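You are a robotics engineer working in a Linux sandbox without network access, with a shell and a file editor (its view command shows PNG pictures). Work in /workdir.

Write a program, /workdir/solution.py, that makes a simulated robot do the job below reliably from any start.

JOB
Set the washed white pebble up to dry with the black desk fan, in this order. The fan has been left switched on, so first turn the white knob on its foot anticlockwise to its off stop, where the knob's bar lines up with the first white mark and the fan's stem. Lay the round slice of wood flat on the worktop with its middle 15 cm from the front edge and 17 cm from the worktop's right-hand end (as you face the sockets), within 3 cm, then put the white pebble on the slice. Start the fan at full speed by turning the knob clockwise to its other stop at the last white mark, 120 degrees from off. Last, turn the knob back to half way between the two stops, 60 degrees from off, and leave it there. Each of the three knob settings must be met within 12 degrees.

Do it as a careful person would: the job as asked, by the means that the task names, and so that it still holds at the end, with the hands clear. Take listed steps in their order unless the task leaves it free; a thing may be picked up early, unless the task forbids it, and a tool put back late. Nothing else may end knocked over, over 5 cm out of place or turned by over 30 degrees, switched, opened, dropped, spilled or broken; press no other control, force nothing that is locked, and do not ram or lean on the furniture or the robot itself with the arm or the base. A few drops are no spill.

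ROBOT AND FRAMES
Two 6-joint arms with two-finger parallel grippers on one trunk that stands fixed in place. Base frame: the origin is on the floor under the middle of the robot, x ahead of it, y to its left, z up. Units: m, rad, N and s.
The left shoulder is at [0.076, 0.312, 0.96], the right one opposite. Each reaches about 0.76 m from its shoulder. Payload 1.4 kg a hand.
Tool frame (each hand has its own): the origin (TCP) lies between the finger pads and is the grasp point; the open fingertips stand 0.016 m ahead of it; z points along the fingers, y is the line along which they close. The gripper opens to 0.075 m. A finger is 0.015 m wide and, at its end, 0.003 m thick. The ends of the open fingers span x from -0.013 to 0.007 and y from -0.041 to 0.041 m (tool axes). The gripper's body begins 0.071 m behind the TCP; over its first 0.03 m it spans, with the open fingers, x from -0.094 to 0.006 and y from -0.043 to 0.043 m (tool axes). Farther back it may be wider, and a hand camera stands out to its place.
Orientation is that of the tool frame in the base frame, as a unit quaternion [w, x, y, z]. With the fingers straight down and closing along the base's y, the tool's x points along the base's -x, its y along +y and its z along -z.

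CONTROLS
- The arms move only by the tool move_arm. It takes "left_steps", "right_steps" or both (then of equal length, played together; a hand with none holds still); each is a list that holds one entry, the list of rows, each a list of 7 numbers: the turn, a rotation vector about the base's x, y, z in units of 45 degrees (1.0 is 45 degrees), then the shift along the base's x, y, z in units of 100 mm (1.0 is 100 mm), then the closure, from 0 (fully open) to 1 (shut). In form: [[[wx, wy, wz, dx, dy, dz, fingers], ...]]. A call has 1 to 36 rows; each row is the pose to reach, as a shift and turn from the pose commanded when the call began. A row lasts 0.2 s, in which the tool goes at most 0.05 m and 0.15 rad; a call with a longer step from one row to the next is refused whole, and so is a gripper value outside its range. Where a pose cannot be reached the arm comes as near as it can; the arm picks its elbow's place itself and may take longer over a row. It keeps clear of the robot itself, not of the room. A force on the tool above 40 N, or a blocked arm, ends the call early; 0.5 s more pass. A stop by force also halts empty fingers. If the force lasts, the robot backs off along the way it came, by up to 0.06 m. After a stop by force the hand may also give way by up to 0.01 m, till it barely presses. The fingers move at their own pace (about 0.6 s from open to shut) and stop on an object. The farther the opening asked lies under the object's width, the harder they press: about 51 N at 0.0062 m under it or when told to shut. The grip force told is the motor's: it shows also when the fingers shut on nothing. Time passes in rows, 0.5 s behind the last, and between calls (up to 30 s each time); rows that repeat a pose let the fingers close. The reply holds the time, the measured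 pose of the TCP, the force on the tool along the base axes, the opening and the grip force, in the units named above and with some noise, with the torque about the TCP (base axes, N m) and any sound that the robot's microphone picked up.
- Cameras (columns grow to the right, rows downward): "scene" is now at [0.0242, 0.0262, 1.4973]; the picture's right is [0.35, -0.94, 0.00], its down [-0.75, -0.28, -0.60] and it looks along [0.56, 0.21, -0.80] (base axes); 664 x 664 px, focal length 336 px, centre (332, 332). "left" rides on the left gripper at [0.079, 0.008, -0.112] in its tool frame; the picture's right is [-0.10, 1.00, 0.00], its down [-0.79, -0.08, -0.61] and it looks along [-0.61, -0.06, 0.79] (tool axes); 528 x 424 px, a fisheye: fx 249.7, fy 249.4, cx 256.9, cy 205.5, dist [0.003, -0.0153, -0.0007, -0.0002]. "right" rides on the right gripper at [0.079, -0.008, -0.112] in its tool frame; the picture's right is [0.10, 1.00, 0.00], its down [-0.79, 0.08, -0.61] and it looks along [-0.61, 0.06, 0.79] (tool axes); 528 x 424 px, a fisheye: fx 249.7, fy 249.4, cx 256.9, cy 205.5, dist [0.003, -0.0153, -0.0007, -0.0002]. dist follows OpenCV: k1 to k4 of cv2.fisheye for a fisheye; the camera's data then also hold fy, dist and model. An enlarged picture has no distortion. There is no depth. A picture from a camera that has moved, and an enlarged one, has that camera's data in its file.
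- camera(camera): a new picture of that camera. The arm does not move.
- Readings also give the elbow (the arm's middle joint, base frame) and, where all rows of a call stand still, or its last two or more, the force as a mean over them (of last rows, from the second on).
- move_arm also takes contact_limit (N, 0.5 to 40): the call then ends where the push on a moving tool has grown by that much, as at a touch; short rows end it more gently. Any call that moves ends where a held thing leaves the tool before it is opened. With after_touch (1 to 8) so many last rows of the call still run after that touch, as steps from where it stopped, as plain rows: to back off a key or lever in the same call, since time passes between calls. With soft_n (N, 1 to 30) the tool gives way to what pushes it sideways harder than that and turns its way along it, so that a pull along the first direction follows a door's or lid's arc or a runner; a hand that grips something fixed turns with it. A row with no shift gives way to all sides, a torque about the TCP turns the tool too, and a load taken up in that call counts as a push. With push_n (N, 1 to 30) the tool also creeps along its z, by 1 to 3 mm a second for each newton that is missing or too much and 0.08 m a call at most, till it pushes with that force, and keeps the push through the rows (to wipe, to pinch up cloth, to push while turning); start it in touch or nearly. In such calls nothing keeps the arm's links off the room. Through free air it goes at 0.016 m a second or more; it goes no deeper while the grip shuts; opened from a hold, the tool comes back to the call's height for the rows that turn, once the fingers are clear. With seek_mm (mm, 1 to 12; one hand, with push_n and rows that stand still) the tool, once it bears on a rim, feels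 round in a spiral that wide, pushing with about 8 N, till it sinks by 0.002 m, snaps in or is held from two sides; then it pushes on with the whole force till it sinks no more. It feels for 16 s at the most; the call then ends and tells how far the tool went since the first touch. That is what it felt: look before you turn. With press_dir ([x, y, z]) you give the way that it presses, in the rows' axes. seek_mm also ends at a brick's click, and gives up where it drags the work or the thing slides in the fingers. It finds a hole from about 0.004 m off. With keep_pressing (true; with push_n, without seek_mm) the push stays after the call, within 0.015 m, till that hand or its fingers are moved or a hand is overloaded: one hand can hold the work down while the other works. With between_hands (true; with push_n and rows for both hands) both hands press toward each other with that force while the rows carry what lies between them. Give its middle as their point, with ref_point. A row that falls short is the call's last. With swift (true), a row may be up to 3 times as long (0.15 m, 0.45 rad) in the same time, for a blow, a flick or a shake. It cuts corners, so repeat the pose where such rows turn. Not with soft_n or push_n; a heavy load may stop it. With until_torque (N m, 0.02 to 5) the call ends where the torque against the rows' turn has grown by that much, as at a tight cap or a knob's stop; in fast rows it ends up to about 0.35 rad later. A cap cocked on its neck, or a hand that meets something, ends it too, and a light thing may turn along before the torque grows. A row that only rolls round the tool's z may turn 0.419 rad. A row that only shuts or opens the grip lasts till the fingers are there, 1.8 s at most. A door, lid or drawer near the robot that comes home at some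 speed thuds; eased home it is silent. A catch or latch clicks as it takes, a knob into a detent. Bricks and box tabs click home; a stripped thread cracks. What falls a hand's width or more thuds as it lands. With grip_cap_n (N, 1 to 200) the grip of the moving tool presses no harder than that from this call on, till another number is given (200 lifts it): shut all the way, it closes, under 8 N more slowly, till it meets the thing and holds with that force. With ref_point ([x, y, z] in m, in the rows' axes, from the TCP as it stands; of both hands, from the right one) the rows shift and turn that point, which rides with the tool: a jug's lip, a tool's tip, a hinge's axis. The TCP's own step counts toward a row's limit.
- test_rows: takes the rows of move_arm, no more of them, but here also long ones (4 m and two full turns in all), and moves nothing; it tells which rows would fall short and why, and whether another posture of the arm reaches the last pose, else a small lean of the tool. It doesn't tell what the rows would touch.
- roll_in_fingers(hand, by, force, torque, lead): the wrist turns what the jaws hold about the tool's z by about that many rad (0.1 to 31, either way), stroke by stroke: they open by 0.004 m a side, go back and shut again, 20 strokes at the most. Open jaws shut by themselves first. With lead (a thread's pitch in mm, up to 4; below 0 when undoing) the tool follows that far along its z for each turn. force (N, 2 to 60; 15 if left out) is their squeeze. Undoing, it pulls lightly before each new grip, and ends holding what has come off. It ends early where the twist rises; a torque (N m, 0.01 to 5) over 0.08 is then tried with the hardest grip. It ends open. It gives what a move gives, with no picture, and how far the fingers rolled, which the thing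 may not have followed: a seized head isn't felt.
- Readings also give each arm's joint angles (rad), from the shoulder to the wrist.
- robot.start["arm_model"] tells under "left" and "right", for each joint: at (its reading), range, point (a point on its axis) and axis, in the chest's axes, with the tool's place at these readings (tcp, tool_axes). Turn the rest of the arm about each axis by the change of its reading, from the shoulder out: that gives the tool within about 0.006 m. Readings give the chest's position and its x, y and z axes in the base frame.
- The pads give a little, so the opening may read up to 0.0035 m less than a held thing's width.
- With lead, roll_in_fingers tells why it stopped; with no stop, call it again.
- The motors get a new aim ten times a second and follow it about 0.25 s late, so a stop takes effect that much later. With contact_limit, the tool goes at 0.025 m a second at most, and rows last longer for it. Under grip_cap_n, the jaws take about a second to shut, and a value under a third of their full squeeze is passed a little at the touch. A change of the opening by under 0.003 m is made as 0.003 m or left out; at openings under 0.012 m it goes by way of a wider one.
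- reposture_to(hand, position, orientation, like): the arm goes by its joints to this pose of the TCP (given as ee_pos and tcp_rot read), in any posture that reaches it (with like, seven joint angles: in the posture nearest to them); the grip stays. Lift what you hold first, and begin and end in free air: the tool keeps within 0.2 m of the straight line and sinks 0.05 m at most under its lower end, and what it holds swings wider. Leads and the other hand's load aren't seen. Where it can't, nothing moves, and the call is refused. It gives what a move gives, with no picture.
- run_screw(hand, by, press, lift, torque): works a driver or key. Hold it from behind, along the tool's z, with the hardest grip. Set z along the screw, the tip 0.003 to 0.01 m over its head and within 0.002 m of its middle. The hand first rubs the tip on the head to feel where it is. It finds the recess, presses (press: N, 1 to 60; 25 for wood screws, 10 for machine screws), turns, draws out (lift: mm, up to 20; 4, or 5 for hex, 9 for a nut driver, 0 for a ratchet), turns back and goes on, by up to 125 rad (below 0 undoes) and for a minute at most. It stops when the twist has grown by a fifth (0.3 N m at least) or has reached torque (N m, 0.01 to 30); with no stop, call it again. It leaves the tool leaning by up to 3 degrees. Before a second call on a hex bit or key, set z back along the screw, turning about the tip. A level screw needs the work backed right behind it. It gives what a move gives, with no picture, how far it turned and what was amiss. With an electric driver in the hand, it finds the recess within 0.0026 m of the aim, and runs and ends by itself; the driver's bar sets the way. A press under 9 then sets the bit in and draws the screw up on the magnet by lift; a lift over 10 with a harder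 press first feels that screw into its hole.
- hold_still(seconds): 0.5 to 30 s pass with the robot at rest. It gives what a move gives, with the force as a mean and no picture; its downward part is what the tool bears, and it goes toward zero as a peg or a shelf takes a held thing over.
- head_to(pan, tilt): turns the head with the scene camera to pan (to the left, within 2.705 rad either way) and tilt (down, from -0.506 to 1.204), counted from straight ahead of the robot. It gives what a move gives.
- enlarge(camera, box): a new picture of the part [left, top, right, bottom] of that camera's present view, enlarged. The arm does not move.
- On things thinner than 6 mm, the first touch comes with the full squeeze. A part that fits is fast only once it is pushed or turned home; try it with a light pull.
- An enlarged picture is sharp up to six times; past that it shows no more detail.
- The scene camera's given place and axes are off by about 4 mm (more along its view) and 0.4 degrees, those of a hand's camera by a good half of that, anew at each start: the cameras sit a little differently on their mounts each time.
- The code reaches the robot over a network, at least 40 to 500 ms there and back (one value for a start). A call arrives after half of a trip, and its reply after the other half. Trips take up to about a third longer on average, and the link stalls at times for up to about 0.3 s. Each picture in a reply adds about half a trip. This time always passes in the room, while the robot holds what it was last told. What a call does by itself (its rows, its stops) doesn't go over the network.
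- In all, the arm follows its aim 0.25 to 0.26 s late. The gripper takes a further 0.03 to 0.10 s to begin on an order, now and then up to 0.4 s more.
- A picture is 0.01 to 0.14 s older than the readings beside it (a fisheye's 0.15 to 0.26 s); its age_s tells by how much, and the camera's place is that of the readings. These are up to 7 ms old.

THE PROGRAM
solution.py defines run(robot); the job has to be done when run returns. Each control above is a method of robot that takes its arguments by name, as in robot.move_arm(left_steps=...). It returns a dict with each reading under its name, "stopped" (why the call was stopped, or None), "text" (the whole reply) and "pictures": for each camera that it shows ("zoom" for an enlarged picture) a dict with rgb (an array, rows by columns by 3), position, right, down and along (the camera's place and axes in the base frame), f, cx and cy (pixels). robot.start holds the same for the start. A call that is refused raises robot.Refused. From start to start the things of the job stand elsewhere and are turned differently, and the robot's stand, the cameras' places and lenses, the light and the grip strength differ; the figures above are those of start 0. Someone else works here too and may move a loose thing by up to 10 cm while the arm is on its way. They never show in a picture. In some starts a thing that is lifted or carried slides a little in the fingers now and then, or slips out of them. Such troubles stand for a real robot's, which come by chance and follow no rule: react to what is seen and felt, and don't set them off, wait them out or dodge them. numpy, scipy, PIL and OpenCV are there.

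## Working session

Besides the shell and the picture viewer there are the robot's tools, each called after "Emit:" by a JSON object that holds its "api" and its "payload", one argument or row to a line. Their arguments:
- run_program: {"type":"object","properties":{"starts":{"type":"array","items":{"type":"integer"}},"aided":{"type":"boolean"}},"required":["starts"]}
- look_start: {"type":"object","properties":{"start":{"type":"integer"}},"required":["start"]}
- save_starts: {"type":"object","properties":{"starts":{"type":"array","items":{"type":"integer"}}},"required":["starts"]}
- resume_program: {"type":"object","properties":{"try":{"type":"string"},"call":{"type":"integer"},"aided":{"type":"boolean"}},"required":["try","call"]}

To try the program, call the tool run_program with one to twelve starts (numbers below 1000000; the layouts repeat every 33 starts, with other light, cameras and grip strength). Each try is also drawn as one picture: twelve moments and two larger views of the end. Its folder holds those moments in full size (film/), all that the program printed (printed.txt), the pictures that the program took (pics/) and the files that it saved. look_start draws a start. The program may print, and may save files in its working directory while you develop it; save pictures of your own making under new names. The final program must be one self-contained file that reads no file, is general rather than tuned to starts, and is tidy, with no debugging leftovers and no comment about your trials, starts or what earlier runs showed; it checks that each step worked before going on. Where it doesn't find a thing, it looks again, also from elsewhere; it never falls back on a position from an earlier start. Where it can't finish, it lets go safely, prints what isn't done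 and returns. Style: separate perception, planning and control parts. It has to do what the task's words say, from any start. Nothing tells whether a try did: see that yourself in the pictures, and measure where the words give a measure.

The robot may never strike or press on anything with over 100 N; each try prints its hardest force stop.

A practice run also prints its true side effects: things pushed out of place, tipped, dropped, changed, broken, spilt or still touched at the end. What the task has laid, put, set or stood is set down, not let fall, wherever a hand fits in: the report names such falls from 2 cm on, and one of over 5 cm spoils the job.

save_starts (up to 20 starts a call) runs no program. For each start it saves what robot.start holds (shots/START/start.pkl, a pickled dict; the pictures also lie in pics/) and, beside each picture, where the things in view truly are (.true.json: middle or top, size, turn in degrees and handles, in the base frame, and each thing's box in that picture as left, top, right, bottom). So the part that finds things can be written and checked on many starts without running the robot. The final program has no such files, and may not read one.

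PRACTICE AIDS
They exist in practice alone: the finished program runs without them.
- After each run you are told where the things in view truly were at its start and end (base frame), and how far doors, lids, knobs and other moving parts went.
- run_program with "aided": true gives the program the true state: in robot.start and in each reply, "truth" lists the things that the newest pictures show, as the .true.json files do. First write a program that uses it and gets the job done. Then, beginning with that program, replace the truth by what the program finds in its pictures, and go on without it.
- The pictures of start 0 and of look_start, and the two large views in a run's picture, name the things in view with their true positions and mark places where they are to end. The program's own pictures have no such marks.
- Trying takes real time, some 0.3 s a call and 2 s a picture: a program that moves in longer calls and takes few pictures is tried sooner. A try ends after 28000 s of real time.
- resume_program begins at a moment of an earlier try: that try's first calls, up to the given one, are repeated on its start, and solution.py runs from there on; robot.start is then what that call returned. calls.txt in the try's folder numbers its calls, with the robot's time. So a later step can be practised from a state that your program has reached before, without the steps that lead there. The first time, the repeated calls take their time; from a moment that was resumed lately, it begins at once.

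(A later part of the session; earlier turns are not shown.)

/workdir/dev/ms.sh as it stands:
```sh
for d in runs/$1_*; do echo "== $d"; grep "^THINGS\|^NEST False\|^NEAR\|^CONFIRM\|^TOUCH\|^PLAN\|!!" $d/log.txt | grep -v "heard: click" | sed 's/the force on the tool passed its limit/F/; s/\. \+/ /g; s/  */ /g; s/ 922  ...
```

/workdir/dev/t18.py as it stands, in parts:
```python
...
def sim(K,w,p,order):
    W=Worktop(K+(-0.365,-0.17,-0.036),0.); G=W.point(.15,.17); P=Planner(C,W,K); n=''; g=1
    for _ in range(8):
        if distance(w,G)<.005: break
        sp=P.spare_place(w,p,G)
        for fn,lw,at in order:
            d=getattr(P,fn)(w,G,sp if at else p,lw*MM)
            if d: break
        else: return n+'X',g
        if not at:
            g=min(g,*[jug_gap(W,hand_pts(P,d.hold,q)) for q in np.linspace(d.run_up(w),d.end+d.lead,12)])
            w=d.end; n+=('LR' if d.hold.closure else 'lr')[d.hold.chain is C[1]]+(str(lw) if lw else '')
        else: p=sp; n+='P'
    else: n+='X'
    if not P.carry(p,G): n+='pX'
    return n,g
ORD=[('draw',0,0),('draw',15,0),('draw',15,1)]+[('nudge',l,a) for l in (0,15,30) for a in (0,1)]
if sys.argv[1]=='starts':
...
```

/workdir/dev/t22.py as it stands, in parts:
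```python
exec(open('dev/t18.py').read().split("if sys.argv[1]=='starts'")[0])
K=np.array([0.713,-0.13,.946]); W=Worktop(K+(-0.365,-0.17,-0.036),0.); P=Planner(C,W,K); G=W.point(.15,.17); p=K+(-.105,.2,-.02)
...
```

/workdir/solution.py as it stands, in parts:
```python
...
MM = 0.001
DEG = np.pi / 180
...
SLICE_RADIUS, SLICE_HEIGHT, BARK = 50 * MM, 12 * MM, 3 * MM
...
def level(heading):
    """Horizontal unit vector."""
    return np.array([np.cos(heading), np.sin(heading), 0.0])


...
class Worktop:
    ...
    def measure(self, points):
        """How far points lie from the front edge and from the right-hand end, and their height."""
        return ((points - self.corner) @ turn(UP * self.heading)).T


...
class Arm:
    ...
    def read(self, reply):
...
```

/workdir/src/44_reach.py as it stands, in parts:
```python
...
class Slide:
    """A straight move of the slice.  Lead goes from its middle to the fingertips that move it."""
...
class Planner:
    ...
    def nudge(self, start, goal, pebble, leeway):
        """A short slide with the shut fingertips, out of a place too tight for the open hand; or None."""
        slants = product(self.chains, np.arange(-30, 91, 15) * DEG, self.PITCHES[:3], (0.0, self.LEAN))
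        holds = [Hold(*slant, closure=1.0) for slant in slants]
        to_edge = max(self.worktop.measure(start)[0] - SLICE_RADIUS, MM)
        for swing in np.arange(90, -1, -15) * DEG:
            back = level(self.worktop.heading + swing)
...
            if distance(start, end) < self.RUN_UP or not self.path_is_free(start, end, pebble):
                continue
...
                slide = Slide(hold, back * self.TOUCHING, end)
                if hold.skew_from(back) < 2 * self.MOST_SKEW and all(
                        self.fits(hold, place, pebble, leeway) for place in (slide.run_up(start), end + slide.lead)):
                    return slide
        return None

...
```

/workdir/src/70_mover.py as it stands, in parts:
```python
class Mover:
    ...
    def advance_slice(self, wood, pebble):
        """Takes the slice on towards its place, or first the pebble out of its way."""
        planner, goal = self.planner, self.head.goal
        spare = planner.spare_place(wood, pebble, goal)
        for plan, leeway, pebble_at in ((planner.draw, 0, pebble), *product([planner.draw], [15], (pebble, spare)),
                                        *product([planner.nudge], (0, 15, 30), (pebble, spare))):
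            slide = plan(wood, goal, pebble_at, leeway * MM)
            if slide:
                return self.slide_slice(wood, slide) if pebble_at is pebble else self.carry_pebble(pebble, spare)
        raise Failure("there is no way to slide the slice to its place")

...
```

```bash
cd /workdir && cat /tmp/a.txt /tmp/b.txt; sh dev/ms.sh 033
```

```text
[663. -30. 946.]
 0.27    L30L30L30L30LLrrX/5   L15L15L15L15LllrX/24           LLLLLllrX/34              LPl15r/34
 0.22        L30L30L30LLrr/5       L15L15L15Lllr/24             LLLLllr/34              Ll15lr/16
 0.17                      .          L15L15Lllr/24              LLLllr/34              Ll15lr/19
 0.12          L30L15l15lr/5            L15L15lr/24              LL15lr/44                 Llr/38
 0.07              L15llr/28               L15lr/32               l15lr/21                 llr/34
[ 713. -130.  946.]
 0.27                 X/1000                 X/1000             L30LLLLr/0          L15Ll15lrr/16
 0.22      L30L30L30Lr15lr/2        L15L15L15Lrr/22               LLLLr/40             Ll15lrr/16
 0.17                      .           L15L15Lrr/24                LLLr/44             Ll15lrr/16
 0.12          L30L15l15rr/5            L15L15rr/24               LL15r/44                 Lrr/46
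 0.07              L15lrr/28               L15rr/34               l15rr/21                 lrr/40
== runs/033_start28
THINGS [429.9 170.7] [559.7 112.4 926.5] goal [444 -83.7] true [430 177] [561 116 926.]
PLAN inject l h-45 p37 0.6108652381980153 [453.1 214.9]
NEAR [5.8 3.7 9 ]
NEAR [-1.2 -1.9 0 ]
CONFIRM True error [5.8 3.7 9 ]
TOUCH error [ 5.8 3.7 10 ]
THINGS [449.1 217.1] [559.9 112.6 926.5] goal [444 -83.7] true [449 224] [561 116 926.]
PLAN inject l h-45 p37 0.6108652381980153 [465.4 238.3]
NEAR [5.4 7 9.7]
NEAR [-0.4 -4.1 0.4]
CONFIRM True error [5.4 7 9.7]
TOUCH error [5.4 7 9.8]
THINGS [463.3 240.4] [559.8 112.5 926.5] goal [444 -83.7] true [463 248] [561 116 926.]
THINGS [463.2 240.4] [559.7 112.5 926.5] goal [444 -83.7] true [463 248] [561 116 926.]
PLAN nudge l h0 p37 lean 35 to [403.2 240.7] leeway 15.0
NEAR [2.1 6.6 6.3]
NEAR [-5.9 2.9 0 ]
CONFIRM True error [2.1 6.6 6.3]
TOUCH error [2.1 6.6 7.3]
THINGS [396.6 248.3] [559.9 112.5 926.5] goal [444 -83.7] true [396 256] [561 116 926.]
PLAN nudge l h0 p37 lean 35 to [345.4 248.5] leeway 15.0
NEAR [1.9 5.2 5.6]
NEAR [-4.3 4.1 0 ]
CONFIRM True error [1.9 5.2 5.6]
TOUCH error [1.9 5.2 6.8]
THINGS [338.8 259] [559.9 112.6 926.5] goal [444 -83.7] true [337 266] [561 116 926.]
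PLAN nudge l h60 p42 lean 0 to [338.5 199 ] leeway 0.0
NEAR [-0.2 2.8 1.5]
NEAR [-2.6 4.1 -0.5]
CONFIRM True error [-0.2 2.8 1.5]
TOUCH error [-0.2 2.8 4.7]
THINGS [336.3 193] [559.7 112.5 926.5] goal [444 -83.7] true [335 199] [561 116 926.]
PLAN draw r h60 p46 lean 0 to [ 353.6 -173.3] leeway 0.0
NEAR [-2.3 -3.6 -8.8]
NEAR [ 1.7 -0.8 3.2]
CONFIRM True error [-2.3 -3.6 -8.8]
TOUCH error [-2.3 -3.6 0.2]
THINGS [ 351.4 -179.7] [559.7 112.4 926.5] goal [444 -83.7] true [ 353 -178] [561 116 926.]
PLAN draw l h-96 p46 lean 0 to [414.2 -38.5] leeway 0.0
NEAR [ 4.6 -11.2 9.6]
NEAR [-1.2 -0.2 1.9]
CONFIRM True error [ 4.6 -11.2 9.6]
TOUCH error [ 4.6 -11.2 15.1]
THINGS [416.3 -40.1] [559.6 112.5 926.5] goal [444 -83.7] true [417 -37] [561 116 926.]
PLAN draw r h108 p37 lean 0 to [444 -83.7] leeway 0.0
NEAR [-2.6 -2.7 -2.5]
NEAR [-0.7 -3.7 -4.3]
CONFIRM True error [-2.6 -2.7 -2.5]
TOUCH error [-2.6 -2.7 3.7]
THINGS [445.2 -82.8] [559.9 112.5 926.5] goal [444 -83.7] true [447 -80] [561 116 926.]
PLAN carry l h-21 p37 -> l h-45 p37 [445.2 -82.8]
NEAR [11.5 -0.1 0 ]
NEAR [-0.4 -1 -0.4]
CONFIRM True error [11.5 -0.1 0 ]
TOUCH error [11.5 -0.1 7.4]
NEAR centred [2.6 3.6 7.4]
TOUCH error [ 2.6 3.6 10 ]
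THINGS [445.5 -83] [445.2 -70.2 938.5] goal [444 -83.7] true [447 -80] [448 -70 938.]
== runs/033_start3
THINGS [401 78.2] [553.9 18.4 926.5] goal [ 444.1 -182.9] true [401 78] [553 17 926.]
PLAN inject l h-60 p37 0.6108652381980153 [437 112.9]
NEAR [ -1.9 -12.2 17 ]
NEAR [-5.4 -4.2 -8 ]
CONFIRM True error [ -1.9 -12.2 17 ]
TOUCH error [ -1.9 -12.2 12.4]
THINGS [432.3 119.2] [553.9 18.4 926.5] goal [ 444.1 -182.9] true [432 119] [553 17 926.]
PLAN inject l h-45 p37 0.6108652381980153 [464.1 139.1]
NEAR [ 0.1 -13 14.6]
NEAR [-6.6 -3.3 -5.7]
CONFIRM True error [ 0.1 -13 14.6]
TOUCH error [ 0.1 -13 10.7]
 !! ['stopped in row 3 (left hand): F at 40 N (the readings are from after the stop); the commanded pose is now the measured one']
THINGS [444.7 131.7] [554 18.4 926.5] goal [ 444.1 -182.9] true [444 131] [553 17 926.]
THINGS [444.7 131.7] [554 18.4 926.5] goal [ 444.1 -182.9] true [444 131] [553 17 926.]
PLAN nudge l h0 p37 lean 35 to [384.7 131.7] leeway 0.0
NEAR [ 1.4 -14.3 2.6]
NEAR [-6.9 0.7 0 ]
CONFIRM True error [ 1.4 -14.3 2.6]
TOUCH error [ 1.4 -14.3 5.1]
THINGS [384.4 150.5] [554 18.4 926.5] goal [ 444.1 -182.9] true [384 150] [553 17 926.]
PLAN nudge l h0 p37 lean 35 to [344.1 150.5] leeway 15.0
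NEAR [ 1.6 -16.2 0.2]
NEAR [-7.7 1.3 0 ]
CONFIRM True error [ 1.6 -16.2 0.2]
TOUCH error [ 1.6 -16.2 3.8]
THINGS [343.9 165.8] [553.9 18.5 926.5] goal [ 444.1 -182.9] true [344 165] [553 17 926.]
PLAN nudge r h60 p46 lean 0 to [343.9 105.8] leeway 0.0
NEAR [ 3 -0.9 0.6]
NEAR [-2.3 0.7 0 ]
CONFIRM True error [ 3 -0.9 0.6]
TOUCH error [ 3 -0.9 6.2]
THINGS [341 95.5] [554 18.4 926.5] goal [ 444.1 -182.9] true [341 95] [553 17 926.]
PLAN draw r h120 p37 lean 0 to [384.1 -2.9] leeway 0.0
NEAR [ 3.8 -5.5 -1.3]
NEAR [0.5 2.3 0.5]
CONFIRM True error [ 3.8 -5.5 -1.3]
TOUCH error [ 3.8 -5.5 1.3]
THINGS [387.3 -16.6] [554 18.4 926.5] goal [ 444.1 -182.9] true [388 -16] [553 17 926.]
PLAN draw r h96 p37 lean 0 to [ 444.1 -182.9] leeway 0.0
NEAR [ 4 -2.7 -6 ]
NEAR [-0.5 1.3 1.8]
CONFIRM True error [ 4 -2.7 -6 ]
TOUCH error [ 4 -2.7 0.4]
THINGS [ 446.8 -191] [554 18.4 926.5] goal [ 444.1 -182.9] true [ 447 -189] [553 17 926.]
PLAN carry r h33 p42 -> r h16 p42 [ 446.8 -191 ]
NEAR [-1.6 2.1 -1.1]
NEAR [-2.3 3 -2.7]
CONFIRM True error [-1.6 2.1 -1.1]
TOUCH error [-1.6 2.1 2.4]
NEAR centred [-5.5 -0.8 2.4]
TOUCH error [-5.5 -0.8 0.3]
THINGS [ 448.1 -193.5] [ 447.9 -191.8 938.5] goal [ 444.1 -182.9] true [ 449 -192] [ 450 -192 938.]
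== runs/033_start34
THINGS [483.9 114.5] [597 89.6 926.5] goal [ 485.3 -130.5] true [493 114] [606 86 926.]
PLAN inject l h-30 p37 0.0 [495.6 163.1]
NEAR [ 5.6 9.2 -2.1]
NEAR [ 2.6 -2 2.5]
CONFIRM True error [ 5.6 9.2 -2.1]
TOUCH error [ 5.6 9.2 -2.8]
THINGS [502.5 159.2] [597 89.6 926.5] goal [ 485.3 -130.5] true [512 159] [606 86 926.]
PLAN inject l h-15 p37 0.0 [502.5 191.6]
NEAR [ 2.5 8.2 -0.9]
NEAR [ 4 -1.6 1 ]
CONFIRM True error [ 2.5 8.2 -0.9]
TOUCH error [ 2.5 8.2 -3 ]
THINGS [510.2 193.7] [597 89.5 926.5] goal [ 485.3 -130.5] true [520 193] [606 86 926.]
THINGS [510.2 193.7] [597 89.5 926.5] goal [ 485.3 -130.5] true [520 193] [606 86 926.]
PLAN nudge l h0 p37 lean 35 to [450.2 193.1] leeway 15.0
NEAR [5 6.6 0.8]
NEAR [-0.9 2 0.9]
CONFIRM True error [5 6.6 0.8]
TOUCH error [5 6.6 0.5]
THINGS [432.9 196] [597 89.6 926.5] goal [ 485.3 -130.5] true [442 196] [606 86 926.]
PLAN nudge l h0 p37 lean 35 to [382.5 195.5] leeway 15.0
NEAR [5.4 7.5 1.4]
NEAR [-0.4 0.1 0 ]
CONFIRM True error [5.4 7.5 1.4]
TOUCH error [5.4 7.5 0.6]
THINGS [364.6 197.7] [597 89.6 926.5] goal [ 485.3 -130.5] true [374 198] [606 86 926.]
PLAN draw r h84 p49 lean 0 to [ 485.3 -130.5] leeway 15.0
NEAR [12.4 0.2 4.9]
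NEAR [ 0.1 -0.6 0 ]
CONFIRM True error [12.4 0.2 4.9]
TOUCH error [12.4 0.2 3 ]
NEST False true [460 -37]
THINGS [449.7 -40.7] [597 89.6 926.5] goal [ 485.3 -130.5] true [457 -42] [606 86 926.]
PLAN draw r h96 p37 lean 0 to [ 485.3 -130.5] leeway 0.0
NEAR [7.9 1.1 0.8]
NEAR [ 1.5 -0.5 -0.4]
CONFIRM True error [7.9 1.1 0.8]
TOUCH error [7.9 1.1 1 ]
THINGS [ 483.2 -137.1] [597 89.6 926.5] goal [ 485.3 -130.5] true [ 490 -139] [606 86 926.]
PLAN carry l h-21 p46 -> l h-46 p46 [ 483.2 -137.1]
NEAR [3.5 6.7 0 ]
NEAR [-0.2 -0.4 -0.2]
CONFIRM True error [3.5 6.7 0 ]
TOUCH error [ 3.5 6.7 -2.3]
NEAR centred [ 7 5.4 -2.3]
TOUCH error [7 5.4 6.8]
THINGS [ 483.5 -137.3] [ 487.2 -136.9 938.5] goal [ 485.3 -130.5] true [ 490 -139] [ 495 -141 938.]
```

```bash
cd /workdir && python - <<'E'
from dev.sub import sub
f='src/44_reach.py'
sub(f,"self.worktop.measure(start)[0] - SLICE_RADIUS, MM)","self.worktop.measure(start)[0] - SLICE_RADIUS - self.RUN_UP, MM)")
sub(f,'''                slide = Slide(hold, back * self.TOUCHING, end)
''','''                overhang = level(hold.heading + 90 * DEG) * SLICE_HEIGHT * np.sin(hold.lean)
                slide = Slide(hold, back * self.TOUCHING + overhang, end)
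''')
sub('src/70_mover.py',"(0, 15, 30), (pebble","(0, 15, 25, 40), (pebble")
s=open('dev/t18.py').read().replace("(0,15,30)","(0,15,25,40)").replace("range(8)","range(11)"); open('dev/t18.py','w').write(s)
E
(python dev/t18.py "[(0.663,-0.03)]" > /tmp/a.txt 2>&1 &) ;(python dev/t18.py "[(0.713,-0.13)]" > /tmp/b.txt 2>&1 &) 
cat src/*.py dev/log.py > solution.py; sed -n 45,150p src/44_reach.py
```

```text
class Planner:
    """Chooses the arm and the hand's slant for work on the worktop.

    Glass is hard to see, so the hand keeps to the bare stretch before the fan
    and to the strip along the front edge.  Leeway widens both, for things that lie awkwardly.
    """

    PITCHES = np.array([37, 42, 46, 49]) * DEG
    BARE_WIDTH, BARE_STRIP = 0.495, 0.09
    EASY_BEND, CARRY_BEND = 0.5, 0.8
    NESTED, TOUCHING, RUN_UP, NUDGE = 42 * MM, 58 * MM, 15 * MM, 60 * MM
    MOST_SKEW, LEAN = 33 * DEG, 35 * DEG

    def __init__(self, chains, worktop, knob):
        self.chains, self.worktop, self.bends = chains, worktop, {}
        self.foot, self.cage = (knob + turn(UP * worktop.heading) @ part for part in (FAN_FOOT, FAN_CAGE))

    def gate(self, chain):
        """The pose over the front edge by which a hand comes and goes."""
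        place = self.worktop.point(0.0, self.BARE_WIDTH / 2)
        return tips_at(place, 0.1, tool_axes(chain.heading_to(place), self.PITCHES[0]))

    def room(self, hold, place, pebble=None, leeway=0.0):
        """How far the hand, with its tips on a place, stays from what it must not touch."""
        position, axes = tips_at(place, 0.0, hold.axes)
        points = position + hand_points(hold.closure) @ axes.T
        from_front, from_right, height = self.worktop.measure(points)
        gaps = [np.maximum(self.BARE_STRIP - from_front, self.BARE_WIDTH - from_right) + leeway,
                np.linalg.norm(points - self.cage, axis=1) - FAN_CAGE_RADIUS]
        for middle, radius, top in ((self.foot, FAN_FOOT_RADIUS, 0.07), (pebble, PEBBLE_RADIUS, PEBBLE_HEIGHT)):
            if middle is not None:
                gaps.append(np.maximum(np.linalg.norm(flat(points - middle), axis=1) - radius - 4 * MM, height - top)
                            - 4 * MM)
        return np.min(gaps)

    def bend(self, hold, place):
        """The elbow's bend with the tips just over a place; 0 when that is out of reach."""
        key = (hold, *place[:2])
        if key not in self.bends:
            position, axes = tips_at(place, 45 * MM, hold.axes)
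            joints = np.array([hold.chain.heading_to(position - 0.2 * axes[:, 2]), 0.7, 1.0, 0.9, 1.57, 0.0])
            joints, reached = hold.chain.nearest(position, axes, joints, margin=0.14)
            self.bends[key] = joints[2] if reached else 0.0
        return self.bends[key]

    def path_is_free(self, start, end, pebble):
        apart = np.linalg.norm(flat(np.linspace(start, end, 20) - pebble), axis=1)
        return apart.min() >= min(SLICE_RADIUS + PEBBLE_RADIUS + 6 * MM, apart[0], apart[-1])

    def fits(self, hold, place, pebble, leeway):
        return self.room(hold, place, pebble, leeway) > 0 and self.bend(hold, place) > self.EASY_BEND - 2 * leeway

    def draw(self, start, goal, pebble, leeway):
        """The first of the fewest slides with the open hand that bring the slice to the goal; or None."""
        grid = product(np.arange(0.06, 0.29, 0.03), np.arange(0.08, 0.45, 0.045))
        stops = [start, goal] + [self.worktop.point(*spot) for spot in grid]
        holds = [Hold(chain, heading * DEG, pitch) for chain in self.chains
                 for heading in range(-120, 121, 12) for pitch in self.PITCHES[:4 if leeway else 3]]

        @cache
        def fits(hold, stop):
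            return self.fits(hold, hold.beyond(stops[stop], self.NESTED + (stop != 1) * self.RUN_UP), pebble, leeway)

        def hold_for(first, last):
            back = stops[first] - stops[last]
            if first == last or not self.path_is_free(stops[first], stops[last], pebble):
                return None
            near = [hold for hold in holds if hold.skew_from(back) < self.MOST_SKEW]
            near.sort(key=lambda hold: hold.skew_from(back) + 2 * hold.pitch)
            return next((hold for hold in near if fits(hold, first) and fits(hold, last)), None)

        order = sorted(range(2, len(stops)), key=lambda k: distance(start, stops[k]) + distance(stops[k], goal))
        ends = [1]
        for _ in range(3):
            for end in ends:
                hold = hold_for(0, end)
                if hold:
                    return Slide(hold, level(hold.heading) * self.NESTED, stops[end])
            ends = [k for k in order if k not in ends and any(hold_for(k, end) for end in ends)]
        return None

    def nudge(self, start, goal, pebble, leeway):
        """A short slide with the shut fingertips, out of a place too tight for the open hand; or None."""
        slants = product(self.chains, np.arange(-30, 91, 15) * DEG, self.PITCHES[:3], (0.0, self.LEAN))
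        holds = [Hold(*slant, closure=1.0) for slant in slants]
        to_edge = max(self.worktop.measure(start)[0] - SLICE_RADIUS - self.RUN_UP, MM)
        for swing in np.arange(90, -1, -15) * DEG:
            back = level(self.worktop.heading + swing)
            end = start - back * min(self.NUDGE, to_edge / abs(np.cos(swing)))
            if distance(start, end) < self.RUN_UP or not self.path_is_free(start, end, pebble):
                continue
            for hold in sorted(holds, key=lambda hold: hold.skew_from(back) + 2 * hold.pitch + hold.lean):
                overhang = level(hold.heading + 90 * DEG) * SLICE_HEIGHT * np.sin(hold.lean)
                slide = Slide(hold, back * self.TOUCHING + overhang, end)
                if hold.skew_from(back) < 2 * self.MOST_SKEW and all(
                        self.fits(hold, place, pebble, leeway) for place in (slide.run_up(start), end + slide.lead)):
                    return slide
        return None

    def spare_place(self, wood, pebble, goal):
        """Where the pebble can be laid while the slice is moved, as far from its way as may be."""
        way = np.linspace(wood, goal, 10)
        places = [self.worktop.point(*spot) for spot in product((0.06, 0.15, 0.24), (0.06, 0.2, 0.3, 0.4))]
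        places.sort(key=lambda place: -min(distance(place, point) for point in way))
        return next((place for place in places if self.carry(pebble, place)), pebble)
```

Emit:
{"api": "run_program", "payload": {
  "starts": [46,47,48,49,50,51,52,53,54,55,56,57],
  "aided": true
}}

```text
start 46: the program ran to its end; ended at 342 s after 245 calls; force stops 0; side effects: none; picture: runs/034_start46/film.png
truly, at the start (base frame, m): desk fan speed dial middle [0.663, -0.03, 0.957], turned to 85.0 degrees (shut 0.0, open 120.0); wood plaque middle [0.392, 0.143, 0.916], turned -42.0 degrees; spot before the fan top [0.448, -0.03, 0.91], turned 0.0 degrees; white quartz pebble middle [0.536, 0.214, 0.926], turned 164.0 degrees; measuring jug middle [0.478, 0.41, 0.982], turned -90.0 degrees; kettle switch middle [0.621, 0.373, 0.948], turned to 0.0 degrees (shut 0.0, open 14.0); desk fan middle [0.733, -0.03, 1.109], turned -90.0 degrees
truly, at the end (base frame, m): desk fan speed dial middle [0.663, -0.03, 0.957], turned to 59.8 degrees (shut 0.0, open 120.0); wood plaque middle [0.44, -0.039, 0.916], turned -49.0 degrees; spot before the fan top [0.448, -0.03, 0.91], turned 0.0 degrees; white quartz pebble middle [0.44, -0.033, 0.938], turned 123.0 degrees; measuring jug middle [0.478, 0.41, 0.982], turned -90.0 degrees; kettle switch middle [0.621, 0.373, 0.948], turned to 0.0 degrees (shut 0.0, open 14.0); desk fan vanes middle [0.691, -0.03, 1.175], turned to 452984.5 degrees (shut 0.0, open 180.0); desk fan middle [0.733, -0.03, 1.109], turned -90.0 degrees
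truly, parts that move: desk fan speed dial turns from 0 (shut) to 120 (open) degrees: 85 at the start, -0 to 120 on the way, 59.8 at the end; kettle switch turns from 0 (shut) to 14 (open) degrees: 0 at the start, 0 to 0 on the way, 0 at the end; desk fan vanes turns from 0 (shut) to 180 (open) degrees: 55.8 at the start, 55.8 to 452984 on the way, 452984 at the end; fan socket switch turns from -7 (shut) to 7 (open) degrees: 7 at the start, 7 to 7 on the way, 7 at the end; kettle socket switch turns from -7 (shut) to 7 (open) degrees: 7 at the start, 7 to 7 on the way, 7 at the end; kettle lid turns from 0 (shut) to 82 (open) degrees: -0 at the start, -0 to -0 on the way, -0 at the end; right cupboard door turns from 0 (shut) to 94 (open) degrees: 0 at the start, 0 to 0 on the way, 0 at the end
Done: the pebble lies on the slice before the fan, which runs at half speed.

start 47: the program ran to its end; ended at 347 s after 265 calls; force stops 0; side effects: none; picture: runs/034_start47/film.png
truly, at the start (base frame, m): desk fan speed dial middle [0.663, -0.03, 0.957], turned to 85.0 degrees (shut 0.0, open 120.0); wood plaque middle [0.42, 0.133, 0.916], turned -20.0 degrees; spot before the fan top [0.448, -0.03, 0.91], turned 0.0 degrees; white quartz pebble middle [0.548, 0.131, 0.926], turned 108.0 degrees; measuring jug middle [0.478, 0.41, 0.982], turned -90.0 degrees; kettle switch middle [0.621, 0.373, 0.948], turned to 0.0 degrees (shut 0.0, open 14.0); desk fan middle [0.733, -0.03, 1.109], turned -90.0 degrees
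truly, at the end (base frame, m): desk fan speed dial middle [0.663, -0.03, 0.957], turned to 60.0 degrees (shut 0.0, open 120.0); wood plaque middle [0.447, -0.041, 0.916], turned -15.0 degrees; spot before the fan top [0.448, -0.03, 0.91], turned 0.0 degrees; white quartz pebble middle [0.447, -0.039, 0.938], turned 86.0 degrees; measuring jug middle [0.478, 0.41, 0.982], turned -90.0 degrees; kettle switch middle [0.621, 0.373, 0.948], turned to 0.0 degrees (shut 0.0, open 14.0); desk fan vanes middle [0.691, -0.03, 1.175], turned to 521155.1 degrees (shut 0.0, open 180.0); desk fan middle [0.733, -0.03, 1.109], turned -90.0 degrees
truly, parts that move: desk fan speed dial turns from 0 (shut) to 120 (open) degrees: 85 at the start, -0 to 120 on the way, 60 at the end; kettle switch turns from 0 (shut) to 14 (open) degrees: 0 at the start, 0 to 0 on the way, 0 at the end; desk fan vanes turns from 0 (shut) to 180 (open) degrees: 55.8 at the start, 55.8 to 521155 on the way, 521155 at the end; fan socket switch turns from -7 (shut) to 7 (open) degrees: 7 at the start, 7 to 7 on the way, 7 at the end; kettle socket switch turns from -7 (shut) to 7 (open) degrees: 7 at the start, 7 to 7 on the way, 7 at the end; kettle lid turns from 0 (shut) to 82 (open) degrees: -0 at the start, -0 to -0 on the way, -0 at the end; right cupboard door turns from 0 (shut) to 94 (open) degrees: 0 at the start, 0 to 0 on the way, 0 at the end
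Done: the pebble lies on the slice before the fan, which runs at half speed.

start 48: the program ran to its end; ended at 276 s after 189 calls; force stops 0; side effects: none; picture: runs/034_start48/film.png
truly, at the start (base frame, m): desk fan speed dial middle [0.663, -0.08, 0.957], turned to 85.0 degrees (shut 0.0, open 120.0); wood plaque middle [0.405, 0.168, 0.916], turned -160.0 degrees; spot before the fan top [0.448, -0.08, 0.91], turned 0.0 degrees; white quartz pebble middle [0.578, 0.119, 0.926], turned -96.0 degrees; measuring jug middle [0.478, 0.36, 0.982], turned -90.0 degrees; kettle switch middle [0.621, 0.323, 0.948], turned to 0.0 degrees (shut 0.0, open 14.0)
truly, at the end (base frame, m): desk fan speed dial middle [0.663, -0.08, 0.957], turned to 60.2 degrees (shut 0.0, open 120.0); wood plaque middle [0.444, -0.075, 0.916], turned -144.0 degrees; spot before the fan top [0.448, -0.08, 0.91], turned 0.0 degrees; white quartz pebble middle [0.442, -0.065, 0.938], turned -120.0 degrees; measuring jug middle [0.478, 0.36, 0.982], turned -90.0 degrees; desk fan vanes middle [0.691, -0.08, 1.175], turned to 243345.8 degrees (shut 0.0, open 180.0); kettle switch middle [0.621, 0.323, 0.948], turned to 0.0 degrees (shut 0.0, open 14.0); desk fan middle [0.733, -0.08, 1.109], turned -90.0 degrees
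truly, parts that move: desk fan speed dial turns from 0 (shut) to 120 (open) degrees: 85 at the start, -0 to 120 on the way, 60.2 at the end; kettle switch turns from 0 (shut) to 14 (open) degrees: 0 at the start, 0 to 0 on the way, 0 at the end; desk fan vanes turns from 0 (shut) to 180 (open) degrees: 55.8 at the start, 55.8 to 243346 on the way, 243346 at the end; fan socket switch turns from -7 (shut) to 7 (open) degrees: 7 at the start, 7 to 7 on the way, 7 at the end; kettle socket switch turns from -7 (shut) to 7 (open) degrees: 7 at the start, 7 to 7 on the way, 7 at the end; kettle lid turns from 0 (shut) to 82 (open) degrees: -0 at the start, -0 to -0 on the way, -0 at the end; right cupboard door turns from 0 (shut) to 94 (open) degrees: 0 at the start, 0 to 0 on the way, 0 at the end
Done: the pebble lies on the slice before the fan, which runs at half speed.

start 49: the program ran to its end; ended at 313 s after 234 calls; force stops 1, the hardest at 40 N; side effects: none; picture: runs/034_start49/film.png
truly, at the start (base frame, m): desk fan speed dial middle [0.663, -0.08, 0.957], turned to 85.0 degrees (shut 0.0, open 120.0); wood plaque middle [0.385, 0.144, 0.916], turned -177.0 degrees; spot before the fan top [0.448, -0.08, 0.91], turned 0.0 degrees; white quartz pebble middle [0.541, 0.088, 0.926], turned 54.0 degrees; measuring jug middle [0.478, 0.36, 0.982], turned -90.0 degrees; kettle switch middle [0.621, 0.323, 0.948], turned to 0.0 degrees (shut 0.0, open 14.0)
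truly, at the end (base frame, m): desk fan speed dial middle [0.663, -0.08, 0.957], turned to 59.9 degrees (shut 0.0, open 120.0); wood plaque middle [0.451, -0.083, 0.916], turned -179.0 degrees; spot before the fan top [0.448, -0.08, 0.91], turned 0.0 degrees; white quartz pebble middle [0.456, -0.073, 0.938], turned 33.0 degrees; measuring jug middle [0.478, 0.36, 0.982], turned -90.0 degrees; desk fan vanes middle [0.691, -0.08, 1.175], turned to 252748.8 degrees (shut 0.0, open 180.0); kettle switch middle [0.621, 0.323, 0.948], turned to 0.0 degrees (shut 0.0, open 14.0); desk fan middle [0.733, -0.08, 1.109], turned -90.0 degrees
truly, parts that move: desk fan speed dial turns from 0 (shut) to 120 (open) degrees: 85 at the start, -0 to 120 on the way, 59.9 at the end; kettle switch turns from 0 (shut) to 14 (open) degrees: 0 at the start, 0 to 0 on the way, 0 at the end; desk fan vanes turns from 0 (shut) to 180 (open) degrees: 55.8 at the start, 55.8 to 252749 on the way, 252749 at the end; fan socket switch turns from -7 (shut) to 7 (open) degrees: 7 at the start, 7 to 7 on the way, 7 at the end; kettle socket switch turns from -7 (shut) to 7 (open) degrees: 7 at the start, 7 to 7 on the way, 7 at the end; kettle lid turns from 0 (shut) to 82 (open) degrees: -0 at the start, -0 to -0 on the way, -0 at the end; right cupboard door turns from 0 (shut) to 94 (open) degrees: 0 at the start, 0 to 0 on the way, 0 at the end
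Done: the pebble lies on the slice before the fan, which runs at half speed.

start 50: the program ran to its end; ended at 496 s after 273 calls; force stops 0; side effects: none; picture: runs/034_start50/film.png
truly, at the start (base frame, m): desk fan speed dial middle [0.663, -0.03, 0.957], turned to 85.0 degrees (shut 0.0, open 120.0); wood plaque middle [0.495, 0.243, 0.916], turned -178.0 degrees; spot before the fan top [0.448, -0.03, 0.91], turned 0.0 degrees; white quartz pebble middle [0.55, 0.12, 0.926], turned 1.0 degrees; measuring jug middle [0.478, 0.41, 0.982], turned -90.0 degrees; kettle switch middle [0.621, 0.373, 0.948], turned to 0.0 degrees (shut 0.0, open 14.0)
truly, at the end (base frame, m): desk fan speed dial middle [0.663, -0.03, 0.957], turned to 59.9 degrees (shut 0.0, open 120.0); wood plaque middle [0.452, -0.041, 0.916], turned -171.0 degrees; spot before the fan top [0.448, -0.03, 0.91], turned 0.0 degrees; white quartz pebble middle [0.453, -0.034, 0.938], turned -19.0 degrees; measuring jug middle [0.478, 0.41, 0.982], turned -90.0 degrees; kettle switch middle [0.621, 0.373, 0.948], turned to 0.0 degrees (shut 0.0, open 14.0); desk fan vanes middle [0.691, -0.03, 1.175], turned to 499285.8 degrees (shut 0.0, open 180.0); desk fan middle [0.733, -0.03, 1.109], turned -90.0 degrees
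truly, parts that move: desk fan speed dial turns from 0 (shut) to 120 (open) degrees: 85 at the start, -0 to 120 on the way, 59.9 at the end; kettle switch turns from 0 (shut) to 14 (open) degrees: 0 at the start, 0 to 0 on the way, 0 at the end; desk fan vanes turns from 0 (shut) to 180 (open) degrees: 55.8 at the start, 55.8 to 499286 on the way, 499286 at the end; fan socket switch turns from -7 (shut) to 7 (open) degrees: 7 at the start, 7 to 7 on the way, 7 at the end; kettle socket switch turns from -7 (shut) to 7 (open) degrees: 7 at the start, 7 to 7 on the way, 7 at the end; kettle lid turns from 0 (shut) to 82 (open) degrees: -0 at the start, -0 to -0 on the way, -0 at the end; right cupboard door turns from 0 (shut) to 94 (open) degrees: 0 at the start, 0 to 0 on the way, 0 at the end
Done: the pebble lies on the slice before the fan, which runs at half speed.

start 51: the program ran to its end; ended at 366 s after 247 calls; force stops 0; side effects: none; picture: runs/034_start51/film.png
truly, at the start (base frame, m): desk fan speed dial middle [0.713, -0.03, 0.957], turned to 85.0 degrees (shut 0.0, open 120.0); wood plaque middle [0.445, 0.047, 0.916], turned 161.0 degrees; spot before the fan top [0.498, -0.03, 0.91], turned 0.0 degrees; white quartz pebble middle [0.585, 0.164, 0.926], turned -153.0 degrees; measuring jug middle [0.528, 0.41, 0.982], turned -90.0 degrees; kettle switch middle [0.671, 0.373, 0.948], turned to 0.0 degrees (shut 0.0, open 14.0); left cupboard door middle [0.397, 0.411, 0.51], turned to 0.0 degrees (shut 0.0, open 94.0)
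truly, at the end (base frame, m): desk fan speed dial middle [0.713, -0.03, 0.957], turned to 60.0 degrees (shut 0.0, open 120.0); wood plaque middle [0.495, -0.032, 0.916], turned 159.0 degrees; spot before the fan top [0.498, -0.03, 0.91], turned 0.0 degrees; white quartz pebble middle [0.494, -0.027, 0.938], turned -179.0 degrees; measuring jug middle [0.528, 0.41, 0.982], turned -90.0 degrees; kettle switch middle [0.671, 0.373, 0.948], turned to 0.0 degrees (shut 0.0, open 14.0); desk fan vanes middle [0.741, -0.03, 1.175], turned to 498902.6 degrees (shut 0.0, open 180.0)
truly, parts that move: desk fan speed dial turns from 0 (shut) to 120 (open) degrees: 85 at the start, -0 to 120 on the way, 60 at the end; kettle switch turns from 0 (shut) to 14 (open) degrees: 0 at the start, 0 to 0 on the way, 0 at the end; left cupboard door turns from 0 (shut) to 94 (open) degrees: 0 at the start, 0 to 0 on the way, 0 at the end; desk fan vanes turns from 0 (shut) to 180 (open) degrees: 55.8 at the start, 55.8 to 498903 on the way, 498903 at the end; fan socket switch turns from -7 (shut) to 7 (open) degrees: 7 at the start, 7 to 7 on the way, 7 at the end; kettle socket switch turns from -7 (shut) to 7 (open) degrees: 7 at the start, 7 to 7 on the way, 7 at the end; right cupboard door turns from 0 (shut) to 94 (open) degrees: 0 at the start, 0 to 0 on the way, 0 at the end; kettle lid turns from 0 (shut) to 82 (open) degrees: -0 at the start, -0 to -0 on the way, -0 at the end
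Done: the pebble lies on the slice before the fan, which runs at half speed.

start 52: the program ran to its end; ended at 965 s after 544 calls; force stops 0; side effects: none; picture: runs/034_start52/film.png
truly, at the start (base frame, m): desk fan speed dial middle [0.663, -0.08, 0.957], turned to 85.0 degrees (shut 0.0, open 120.0); wood plaque middle [0.35, 0.187, 0.916], turned -172.0 degrees; spot before the fan top [0.448, -0.08, 0.91], turned 0.0 degrees; white quartz pebble middle [0.543, 0.086, 0.926], turned 31.0 degrees; measuring jug middle [0.478, 0.36, 0.982], turned -90.0 degrees; kettle switch middle [0.621, 0.323, 0.948], turned to 0.0 degrees (shut 0.0, open 14.0)
truly, at the end (base frame, m): desk fan speed dial middle [0.663, -0.08, 0.957], turned to 0.6 degrees (shut 0.0, open 120.0); wood plaque middle [0.439, -0.082, 0.916], turned -163.0 degrees; spot before the fan top [0.448, -0.08, 0.91], turned 0.0 degrees; white quartz pebble middle [0.442, -0.079, 0.938], turned 9.0 degrees; measuring jug middle [0.478, 0.36, 0.982], turned -90.0 degrees; desk fan vanes middle [0.691, -0.08, 1.175], turned to 48830.7 degrees (shut 0.0, open 180.0); kettle switch middle [0.621, 0.323, 0.948], turned to 0.0 degrees (shut 0.0, open 14.0); desk fan middle [0.733, -0.08, 1.109], turned -90.0 degrees
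truly, parts that move: desk fan speed dial turns from 0 (shut) to 120 (open) degrees: 85 at the start, 0 to 85 on the way, 0.6 at the end; kettle switch turns from 0 (shut) to 14 (open) degrees: 0 at the start, 0 to 0 on the way, 0 at the end; desk fan vanes turns from 0 (shut) to 180 (open) degrees: 55.8 at the start, 55.8 to 48830.7 on the way, 48830.7 at the end; fan socket switch turns from -7 (shut) to 7 (open) degrees: 7 at the start, 7 to 7 on the way, 7 at the end; kettle socket switch turns from -7 (shut) to 7 (open) degrees: 7 at the start, 7 to 7 on the way, 7 at the end; kettle lid turns from 0 (shut) to 82 (open) degrees: -0 at the start, -0 to -0 on the way, -0 at the end; left cupboard door turns from 0 (shut) to 94 (open) degrees: 0 at the start, 0 to 0 on the way, 0 at the end; right cupboard door turns from 0 (shut) to 94 (open) degrees: 0 at the start, 0 to 0 on the way, 0 at the end
Stopped, as the knob stays at 0 degrees. Not done: turn the fan to full speed and back to half.

start 53: the program ran to its end; ended at 317 s after 214 calls; force stops 0; side effects: none; picture: runs/034_start53/film.png
truly, at the start (base frame, m): desk fan speed dial middle [0.713, -0.13, 0.957], turned to 85.0 degrees (shut 0.0, open 120.0); wood plaque middle [0.452, -0.043, 0.916], turned 56.0 degrees; spot before the fan top [0.498, -0.13, 0.91], turned 0.0 degrees; white quartz pebble middle [0.611, 0.073, 0.926], turned 71.0 degrees; measuring jug middle [0.528, 0.31, 0.982], turned -90.0 degrees; kettle switch middle [0.671, 0.273, 0.948], turned to 0.0 degrees (shut 0.0, open 14.0); left cupboard door middle [0.397, 0.311, 0.51], turned to 0.0 degrees (shut 0.0, open 94.0); right cupboard door middle [0.397, -0.082, 0.51], turned to 0.0 degrees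 (shut 0.0, open 94.0)
truly, at the end (base frame, m): desk fan speed dial middle [0.713, -0.13, 0.957], turned to 60.2 degrees (shut 0.0, open 120.0); wood plaque middle [0.495, -0.141, 0.916], turned 57.0 degrees; spot before the fan top [0.498, -0.13, 0.91], turned 0.0 degrees; white quartz pebble middle [0.495, -0.147, 0.938], turned 48.0 degrees; measuring jug middle [0.528, 0.31, 0.982], turned -90.0 degrees; desk fan vanes middle [0.741, -0.13, 1.175], turned to 319462.0 degrees (shut 0.0, open 180.0); desk fan middle [0.783, -0.13, 1.109], turned -90.0 degrees
truly, parts that move: desk fan speed dial turns from 0 (shut) to 120 (open) degrees: 85 at the start, -0 to 120 on the way, 60.2 at the end; kettle switch turns from 0 (shut) to 14 (open) degrees: 0 at the start, 0 to 0 on the way, 0 at the end; left cupboard door turns from 0 (shut) to 94 (open) degrees: 0 at the start, 0 to 0 on the way, 0 at the end; right cupboard door turns from 0 (shut) to 94 (open) degrees: 0 at the start, 0 to 0 on the way, 0 at the end; desk fan vanes turns from 0 (shut) to 180 (open) degrees: 55.8 at the start, 55.8 to 319462 on the way, 319462 at the end; fan socket switch turns from -7 (shut) to 7 (open) degrees: 7 at the start, 7 to 7 on the way, 7 at the end; kettle socket switch turns from -7 (shut) to 7 (open) degrees: 7 at the start, 7 to 7 on the way, 7 at the end; kettle lid turns from 0 (shut) to 82 (open) degrees: -0 at the start, -0 to -0 on the way, -0 at the end
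Done: the pebble lies on the slice before the fan, which runs at half speed.

start 54: the program ran to its end; ended at 274 s after 212 calls; force stops 0; side effects: none; picture: runs/034_start54/film.png
truly, at the start (base frame, m): desk fan speed dial middle [0.713, -0.13, 0.957], turned to 85.0 degrees (shut 0.0, open 120.0); wood plaque middle [0.433, 0.011, 0.916], turned -71.0 degrees; spot before the fan top [0.498, -0.13, 0.91], turned 0.0 degrees; white quartz pebble middle [0.62, 0.081, 0.926], turned 72.0 degrees; measuring jug middle [0.528, 0.31, 0.982], turned -90.0 degrees; kettle switch middle [0.671, 0.273, 0.948], turned to 0.0 degrees (shut 0.0, open 14.0); left cupboard door middle [0.397, 0.311, 0.51], turned to 0.0 degrees (shut 0.0, open 94.0); right cupboard door middle [0.397, -0.082, 0.51], turned to 0.0 degrees (shut 0.0, open 94.0)
truly, at the end (base frame, m): desk fan speed dial middle [0.713, -0.13, 0.957], turned to 59.9 degrees (shut 0.0, open 120.0); wood plaque middle [0.499, -0.124, 0.916], turned -56.0 degrees; spot before the fan top [0.498, -0.13, 0.91], turned 0.0 degrees; white quartz pebble middle [0.501, -0.117, 0.938], turned 50.0 degrees; measuring jug middle [0.528, 0.31, 0.982], turned -90.0 degrees; desk fan vanes middle [0.741, -0.13, 1.175], turned to 301329.2 degrees (shut 0.0, open 180.0); desk fan middle [0.783, -0.13, 1.109], turned -90.0 degrees
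truly, parts that move: desk fan speed dial turns from 0 (shut) to 120 (open) degrees: 85 at the start, -0 to 120 on the way, 59.9 at the end; kettle switch turns from 0 (shut) to 14 (open) degrees: 0 at the start, 0 to 0 on the way, 0 at the end; left cupboard door turns from 0 (shut) to 94 (open) degrees: 0 at the start, 0 to 0 on the way, 0 at the end; right cupboard door turns from 0 (shut) to 94 (open) degrees: 0 at the start, 0 to 0 on the way, 0 at the end; desk fan vanes turns from 0 (shut) to 180 (open) degrees: 55.8 at the start, 55.8 to 301329 on the way, 301329 at the end; fan socket switch turns from -7 (shut) to 7 (open) degrees: 7 at the start, 7 to 7 on the way, 7 at the end; kettle socket switch turns from -7 (shut) to 7 (open) degrees: 7 at the start, 7 to 7 on the way, 7 at the end; kettle lid turns from 0 (shut) to 82 (open) degrees: -0 at the start, -0 to -0 on the way, -0 at the end
Done: the pebble lies on the slice before the fan, which runs at half speed.

start 55: the program ran to its end; ended at 269 s after 209 calls; force stops 0; side effects: none; picture: runs/034_start55/film.png
truly, at the start (base frame, m): desk fan speed dial middle [0.713, -0.13, 0.957], turned to 85.0 degrees (shut 0.0, open 120.0); wood plaque middle [0.469, 0.023, 0.916], turned 82.0 degrees; spot before the fan top [0.498, -0.13, 0.91], turned 0.0 degrees; white quartz pebble middle [0.589, 0.044, 0.926], turned 145.0 degrees; measuring jug middle [0.528, 0.31, 0.982], turned -90.0 degrees; kettle switch middle [0.671, 0.273, 0.948], turned to 0.0 degrees (shut 0.0, open 14.0); left cupboard door middle [0.397, 0.311, 0.51], turned to 0.0 degrees (shut 0.0, open 94.0); right cupboard door middle [0.397, -0.082, 0.51], turned to 0.0 degrees (shut 0.0,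 open 94.0)
truly, at the end (base frame, m): desk fan speed dial middle [0.713, -0.13, 0.957], turned to 60.1 degrees (shut 0.0, open 120.0); wood plaque middle [0.491, -0.127, 0.916], turned 85.0 degrees; spot before the fan top [0.498, -0.13, 0.91], turned 0.0 degrees; white quartz pebble middle [0.495, -0.119, 0.938], turned 126.0 degrees; measuring jug middle [0.528, 0.31, 0.982], turned -90.0 degrees; desk fan vanes middle [0.741, -0.13, 1.175], turned to 235726.6 degrees (shut 0.0, open 180.0); desk fan middle [0.783, -0.13, 1.109], turned -90.0 degrees
truly, parts that move: desk fan speed dial turns from 0 (shut) to 120 (open) degrees: 85 at the start, -0 to 120 on the way, 60.1 at the end; kettle switch turns from 0 (shut) to 14 (open) degrees: 0 at the start, 0 to 0 on the way, 0 at the end; left cupboard door turns from 0 (shut) to 94 (open) degrees: 0 at the start, 0 to 0 on the way, 0 at the end; right cupboard door turns from 0 (shut) to 94 (open) degrees: 0 at the start, 0 to 0 on the way, 0 at the end; desk fan vanes turns from 0 (shut) to 180 (open) degrees: 55.8 at the start, 55.8 to 235727 on the way, 235727 at the end; fan socket switch turns from -7 (shut) to 7 (open) degrees: 7 at the start, 7 to 7 on the way, 7 at the end; kettle socket switch turns from -7 (shut) to 7 (open) degrees: 7 at the start, 7 to 7 on the way, 7 at the end; kettle lid turns from 0 (shut) to 82 (open) degrees: -0 at the start, -0 to -0 on the way, -0 at the end
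Done: the pebble lies on the slice before the fan, which runs at half speed.

start 56: the program ran to its end; ended at 405 s after 232 calls; force stops 0; side effects: none; picture: runs/034_start56/film.png
truly, at the start (base frame, m): desk fan speed dial middle [0.713, -0.13, 0.957], turned to 85.0 degrees (shut 0.0, open 120.0); wood plaque middle [0.502, 0.082, 0.916], turned -120.0 degrees; spot before the fan top [0.498, -0.13, 0.91], turned 0.0 degrees; white quartz pebble middle [0.619, 0.052, 0.926], turned 119.0 degrees; measuring jug middle [0.528, 0.31, 0.982], turned -90.0 degrees; kettle switch middle [0.671, 0.273, 0.948], turned to 0.0 degrees (shut 0.0, open 14.0); left cupboard door middle [0.397, 0.311, 0.51], turned to 0.0 degrees (shut 0.0, open 94.0); right cupboard door middle [0.397, -0.082, 0.51], turned to 0.0 degrees (shut 0.0, open 94.0)
truly, at the end (base frame, m): desk fan speed dial middle [0.713, -0.13, 0.957], turned to 59.8 degrees (shut 0.0, open 120.0); wood plaque middle [0.495, -0.133, 0.916], turned -121.0 degrees; spot before the fan top [0.498, -0.13, 0.91], turned 0.0 degrees; white quartz pebble middle [0.496, -0.13, 0.938], turned 97.0 degrees; measuring jug middle [0.528, 0.31, 0.982], turned -90.0 degrees; desk fan vanes middle [0.741, -0.13, 1.175], turned to 425480.4 degrees (shut 0.0, open 180.0); desk fan middle [0.783, -0.13, 1.109], turned -90.0 degrees
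truly, parts that move: desk fan speed dial turns from 0 (shut) to 120 (open) degrees: 85 at the start, -0 to 120 on the way, 59.8 at the end; kettle switch turns from 0 (shut) to 14 (open) degrees: 0 at the start, 0 to 0 on the way, 0 at the end; left cupboard door turns from 0 (shut) to 94 (open) degrees: 0 at the start, 0 to 0 on the way, 0 at the end; right cupboard door turns from 0 (shut) to 94 (open) degrees: 0 at the start, 0 to 0 on the way, 0 at the end; desk fan vanes turns from 0 (shut) to 180 (open) degrees: 55.8 at the start, 55.8 to 425480 on the way, 425480 at the end; fan socket switch turns from -7 (shut) to 7 (open) degrees: 7 at the start, 7 to 7 on the way, 7 at the end; kettle socket switch turns from -7 (shut) to 7 (open) degrees: 7 at the start, 7 to 7 on the way, 7 at the end; kettle lid turns from 0 (shut) to 82 (open) degrees: -0 at the start, -0 to -0 on the way, -0 at the end
Done: the pebble lies on the slice before the fan, which runs at half speed.

start 57: the program ran to its end; ended at 278 s after 205 calls; force stops 0; side effects: none; picture: runs/034_start57/film.png
truly, at the start (base frame, m): desk fan speed dial middle [0.663, -0.08, 0.957], turned to 85.0 degrees (shut 0.0, open 120.0); wood plaque middle [0.404, 0.073, 0.916], turned 6.0 degrees; spot before the fan top [0.448, -0.08, 0.91], turned 0.0 degrees; white quartz pebble middle [0.545, 0.084, 0.926], turned -67.0 degrees; measuring jug middle [0.478, 0.36, 0.982], turned -90.0 degrees; kettle switch middle [0.621, 0.323, 0.948], turned to 0.0 degrees (shut 0.0, open 14.0)
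truly, at the end (base frame, m): desk fan speed dial middle [0.663, -0.08, 0.957], turned to 60.1 degrees (shut 0.0, open 120.0); wood plaque middle [0.446, -0.082, 0.916], turned 17.0 degrees; spot before the fan top [0.448, -0.08, 0.91], turned 0.0 degrees; white quartz pebble middle [0.449, -0.074, 0.938], turned -89.0 degrees; measuring jug middle [0.478, 0.36, 0.982], turned -90.0 degrees; desk fan vanes middle [0.691, -0.08, 1.175], turned to 248419.8 degrees (shut 0.0, open 180.0); kettle switch middle [0.621, 0.323, 0.948], turned to 0.0 degrees (shut 0.0, open 14.0); desk fan middle [0.733, -0.08, 1.109], turned -90.0 degrees
truly, parts that move: desk fan speed dial turns from 0 (shut) to 120 (open) degrees: 85 at the start, -0 to 120 on the way, 60.1 at the end; kettle switch turns from 0 (shut) to 14 (open) degrees: 0 at the start, 0 to 0 on the way, 0 at the end; desk fan vanes turns from 0 (shut) to 180 (open) degrees: 55.8 at the start, 55.8 to 248420 on the way, 248420 at the end; fan socket switch turns from -7 (shut) to 7 (open) degrees: 7 at the start, 7 to 7 on the way, 7 at the end; kettle socket switch turns from -7 (shut) to 7 (open) degrees: 7 at the start, 7 to 7 on the way, 7 at the end; kettle lid turns from 0 (shut) to 82 (open) degrees: -0 at the start, -0 to -0 on the way, -0 at the end; right cupboard door turns from 0 (shut) to 94 (open) degrees: 0 at the start, 0 to 0 on the way, 0 at the end
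Done: the pebble lies on the slice before the fan, which runs at half speed.
```

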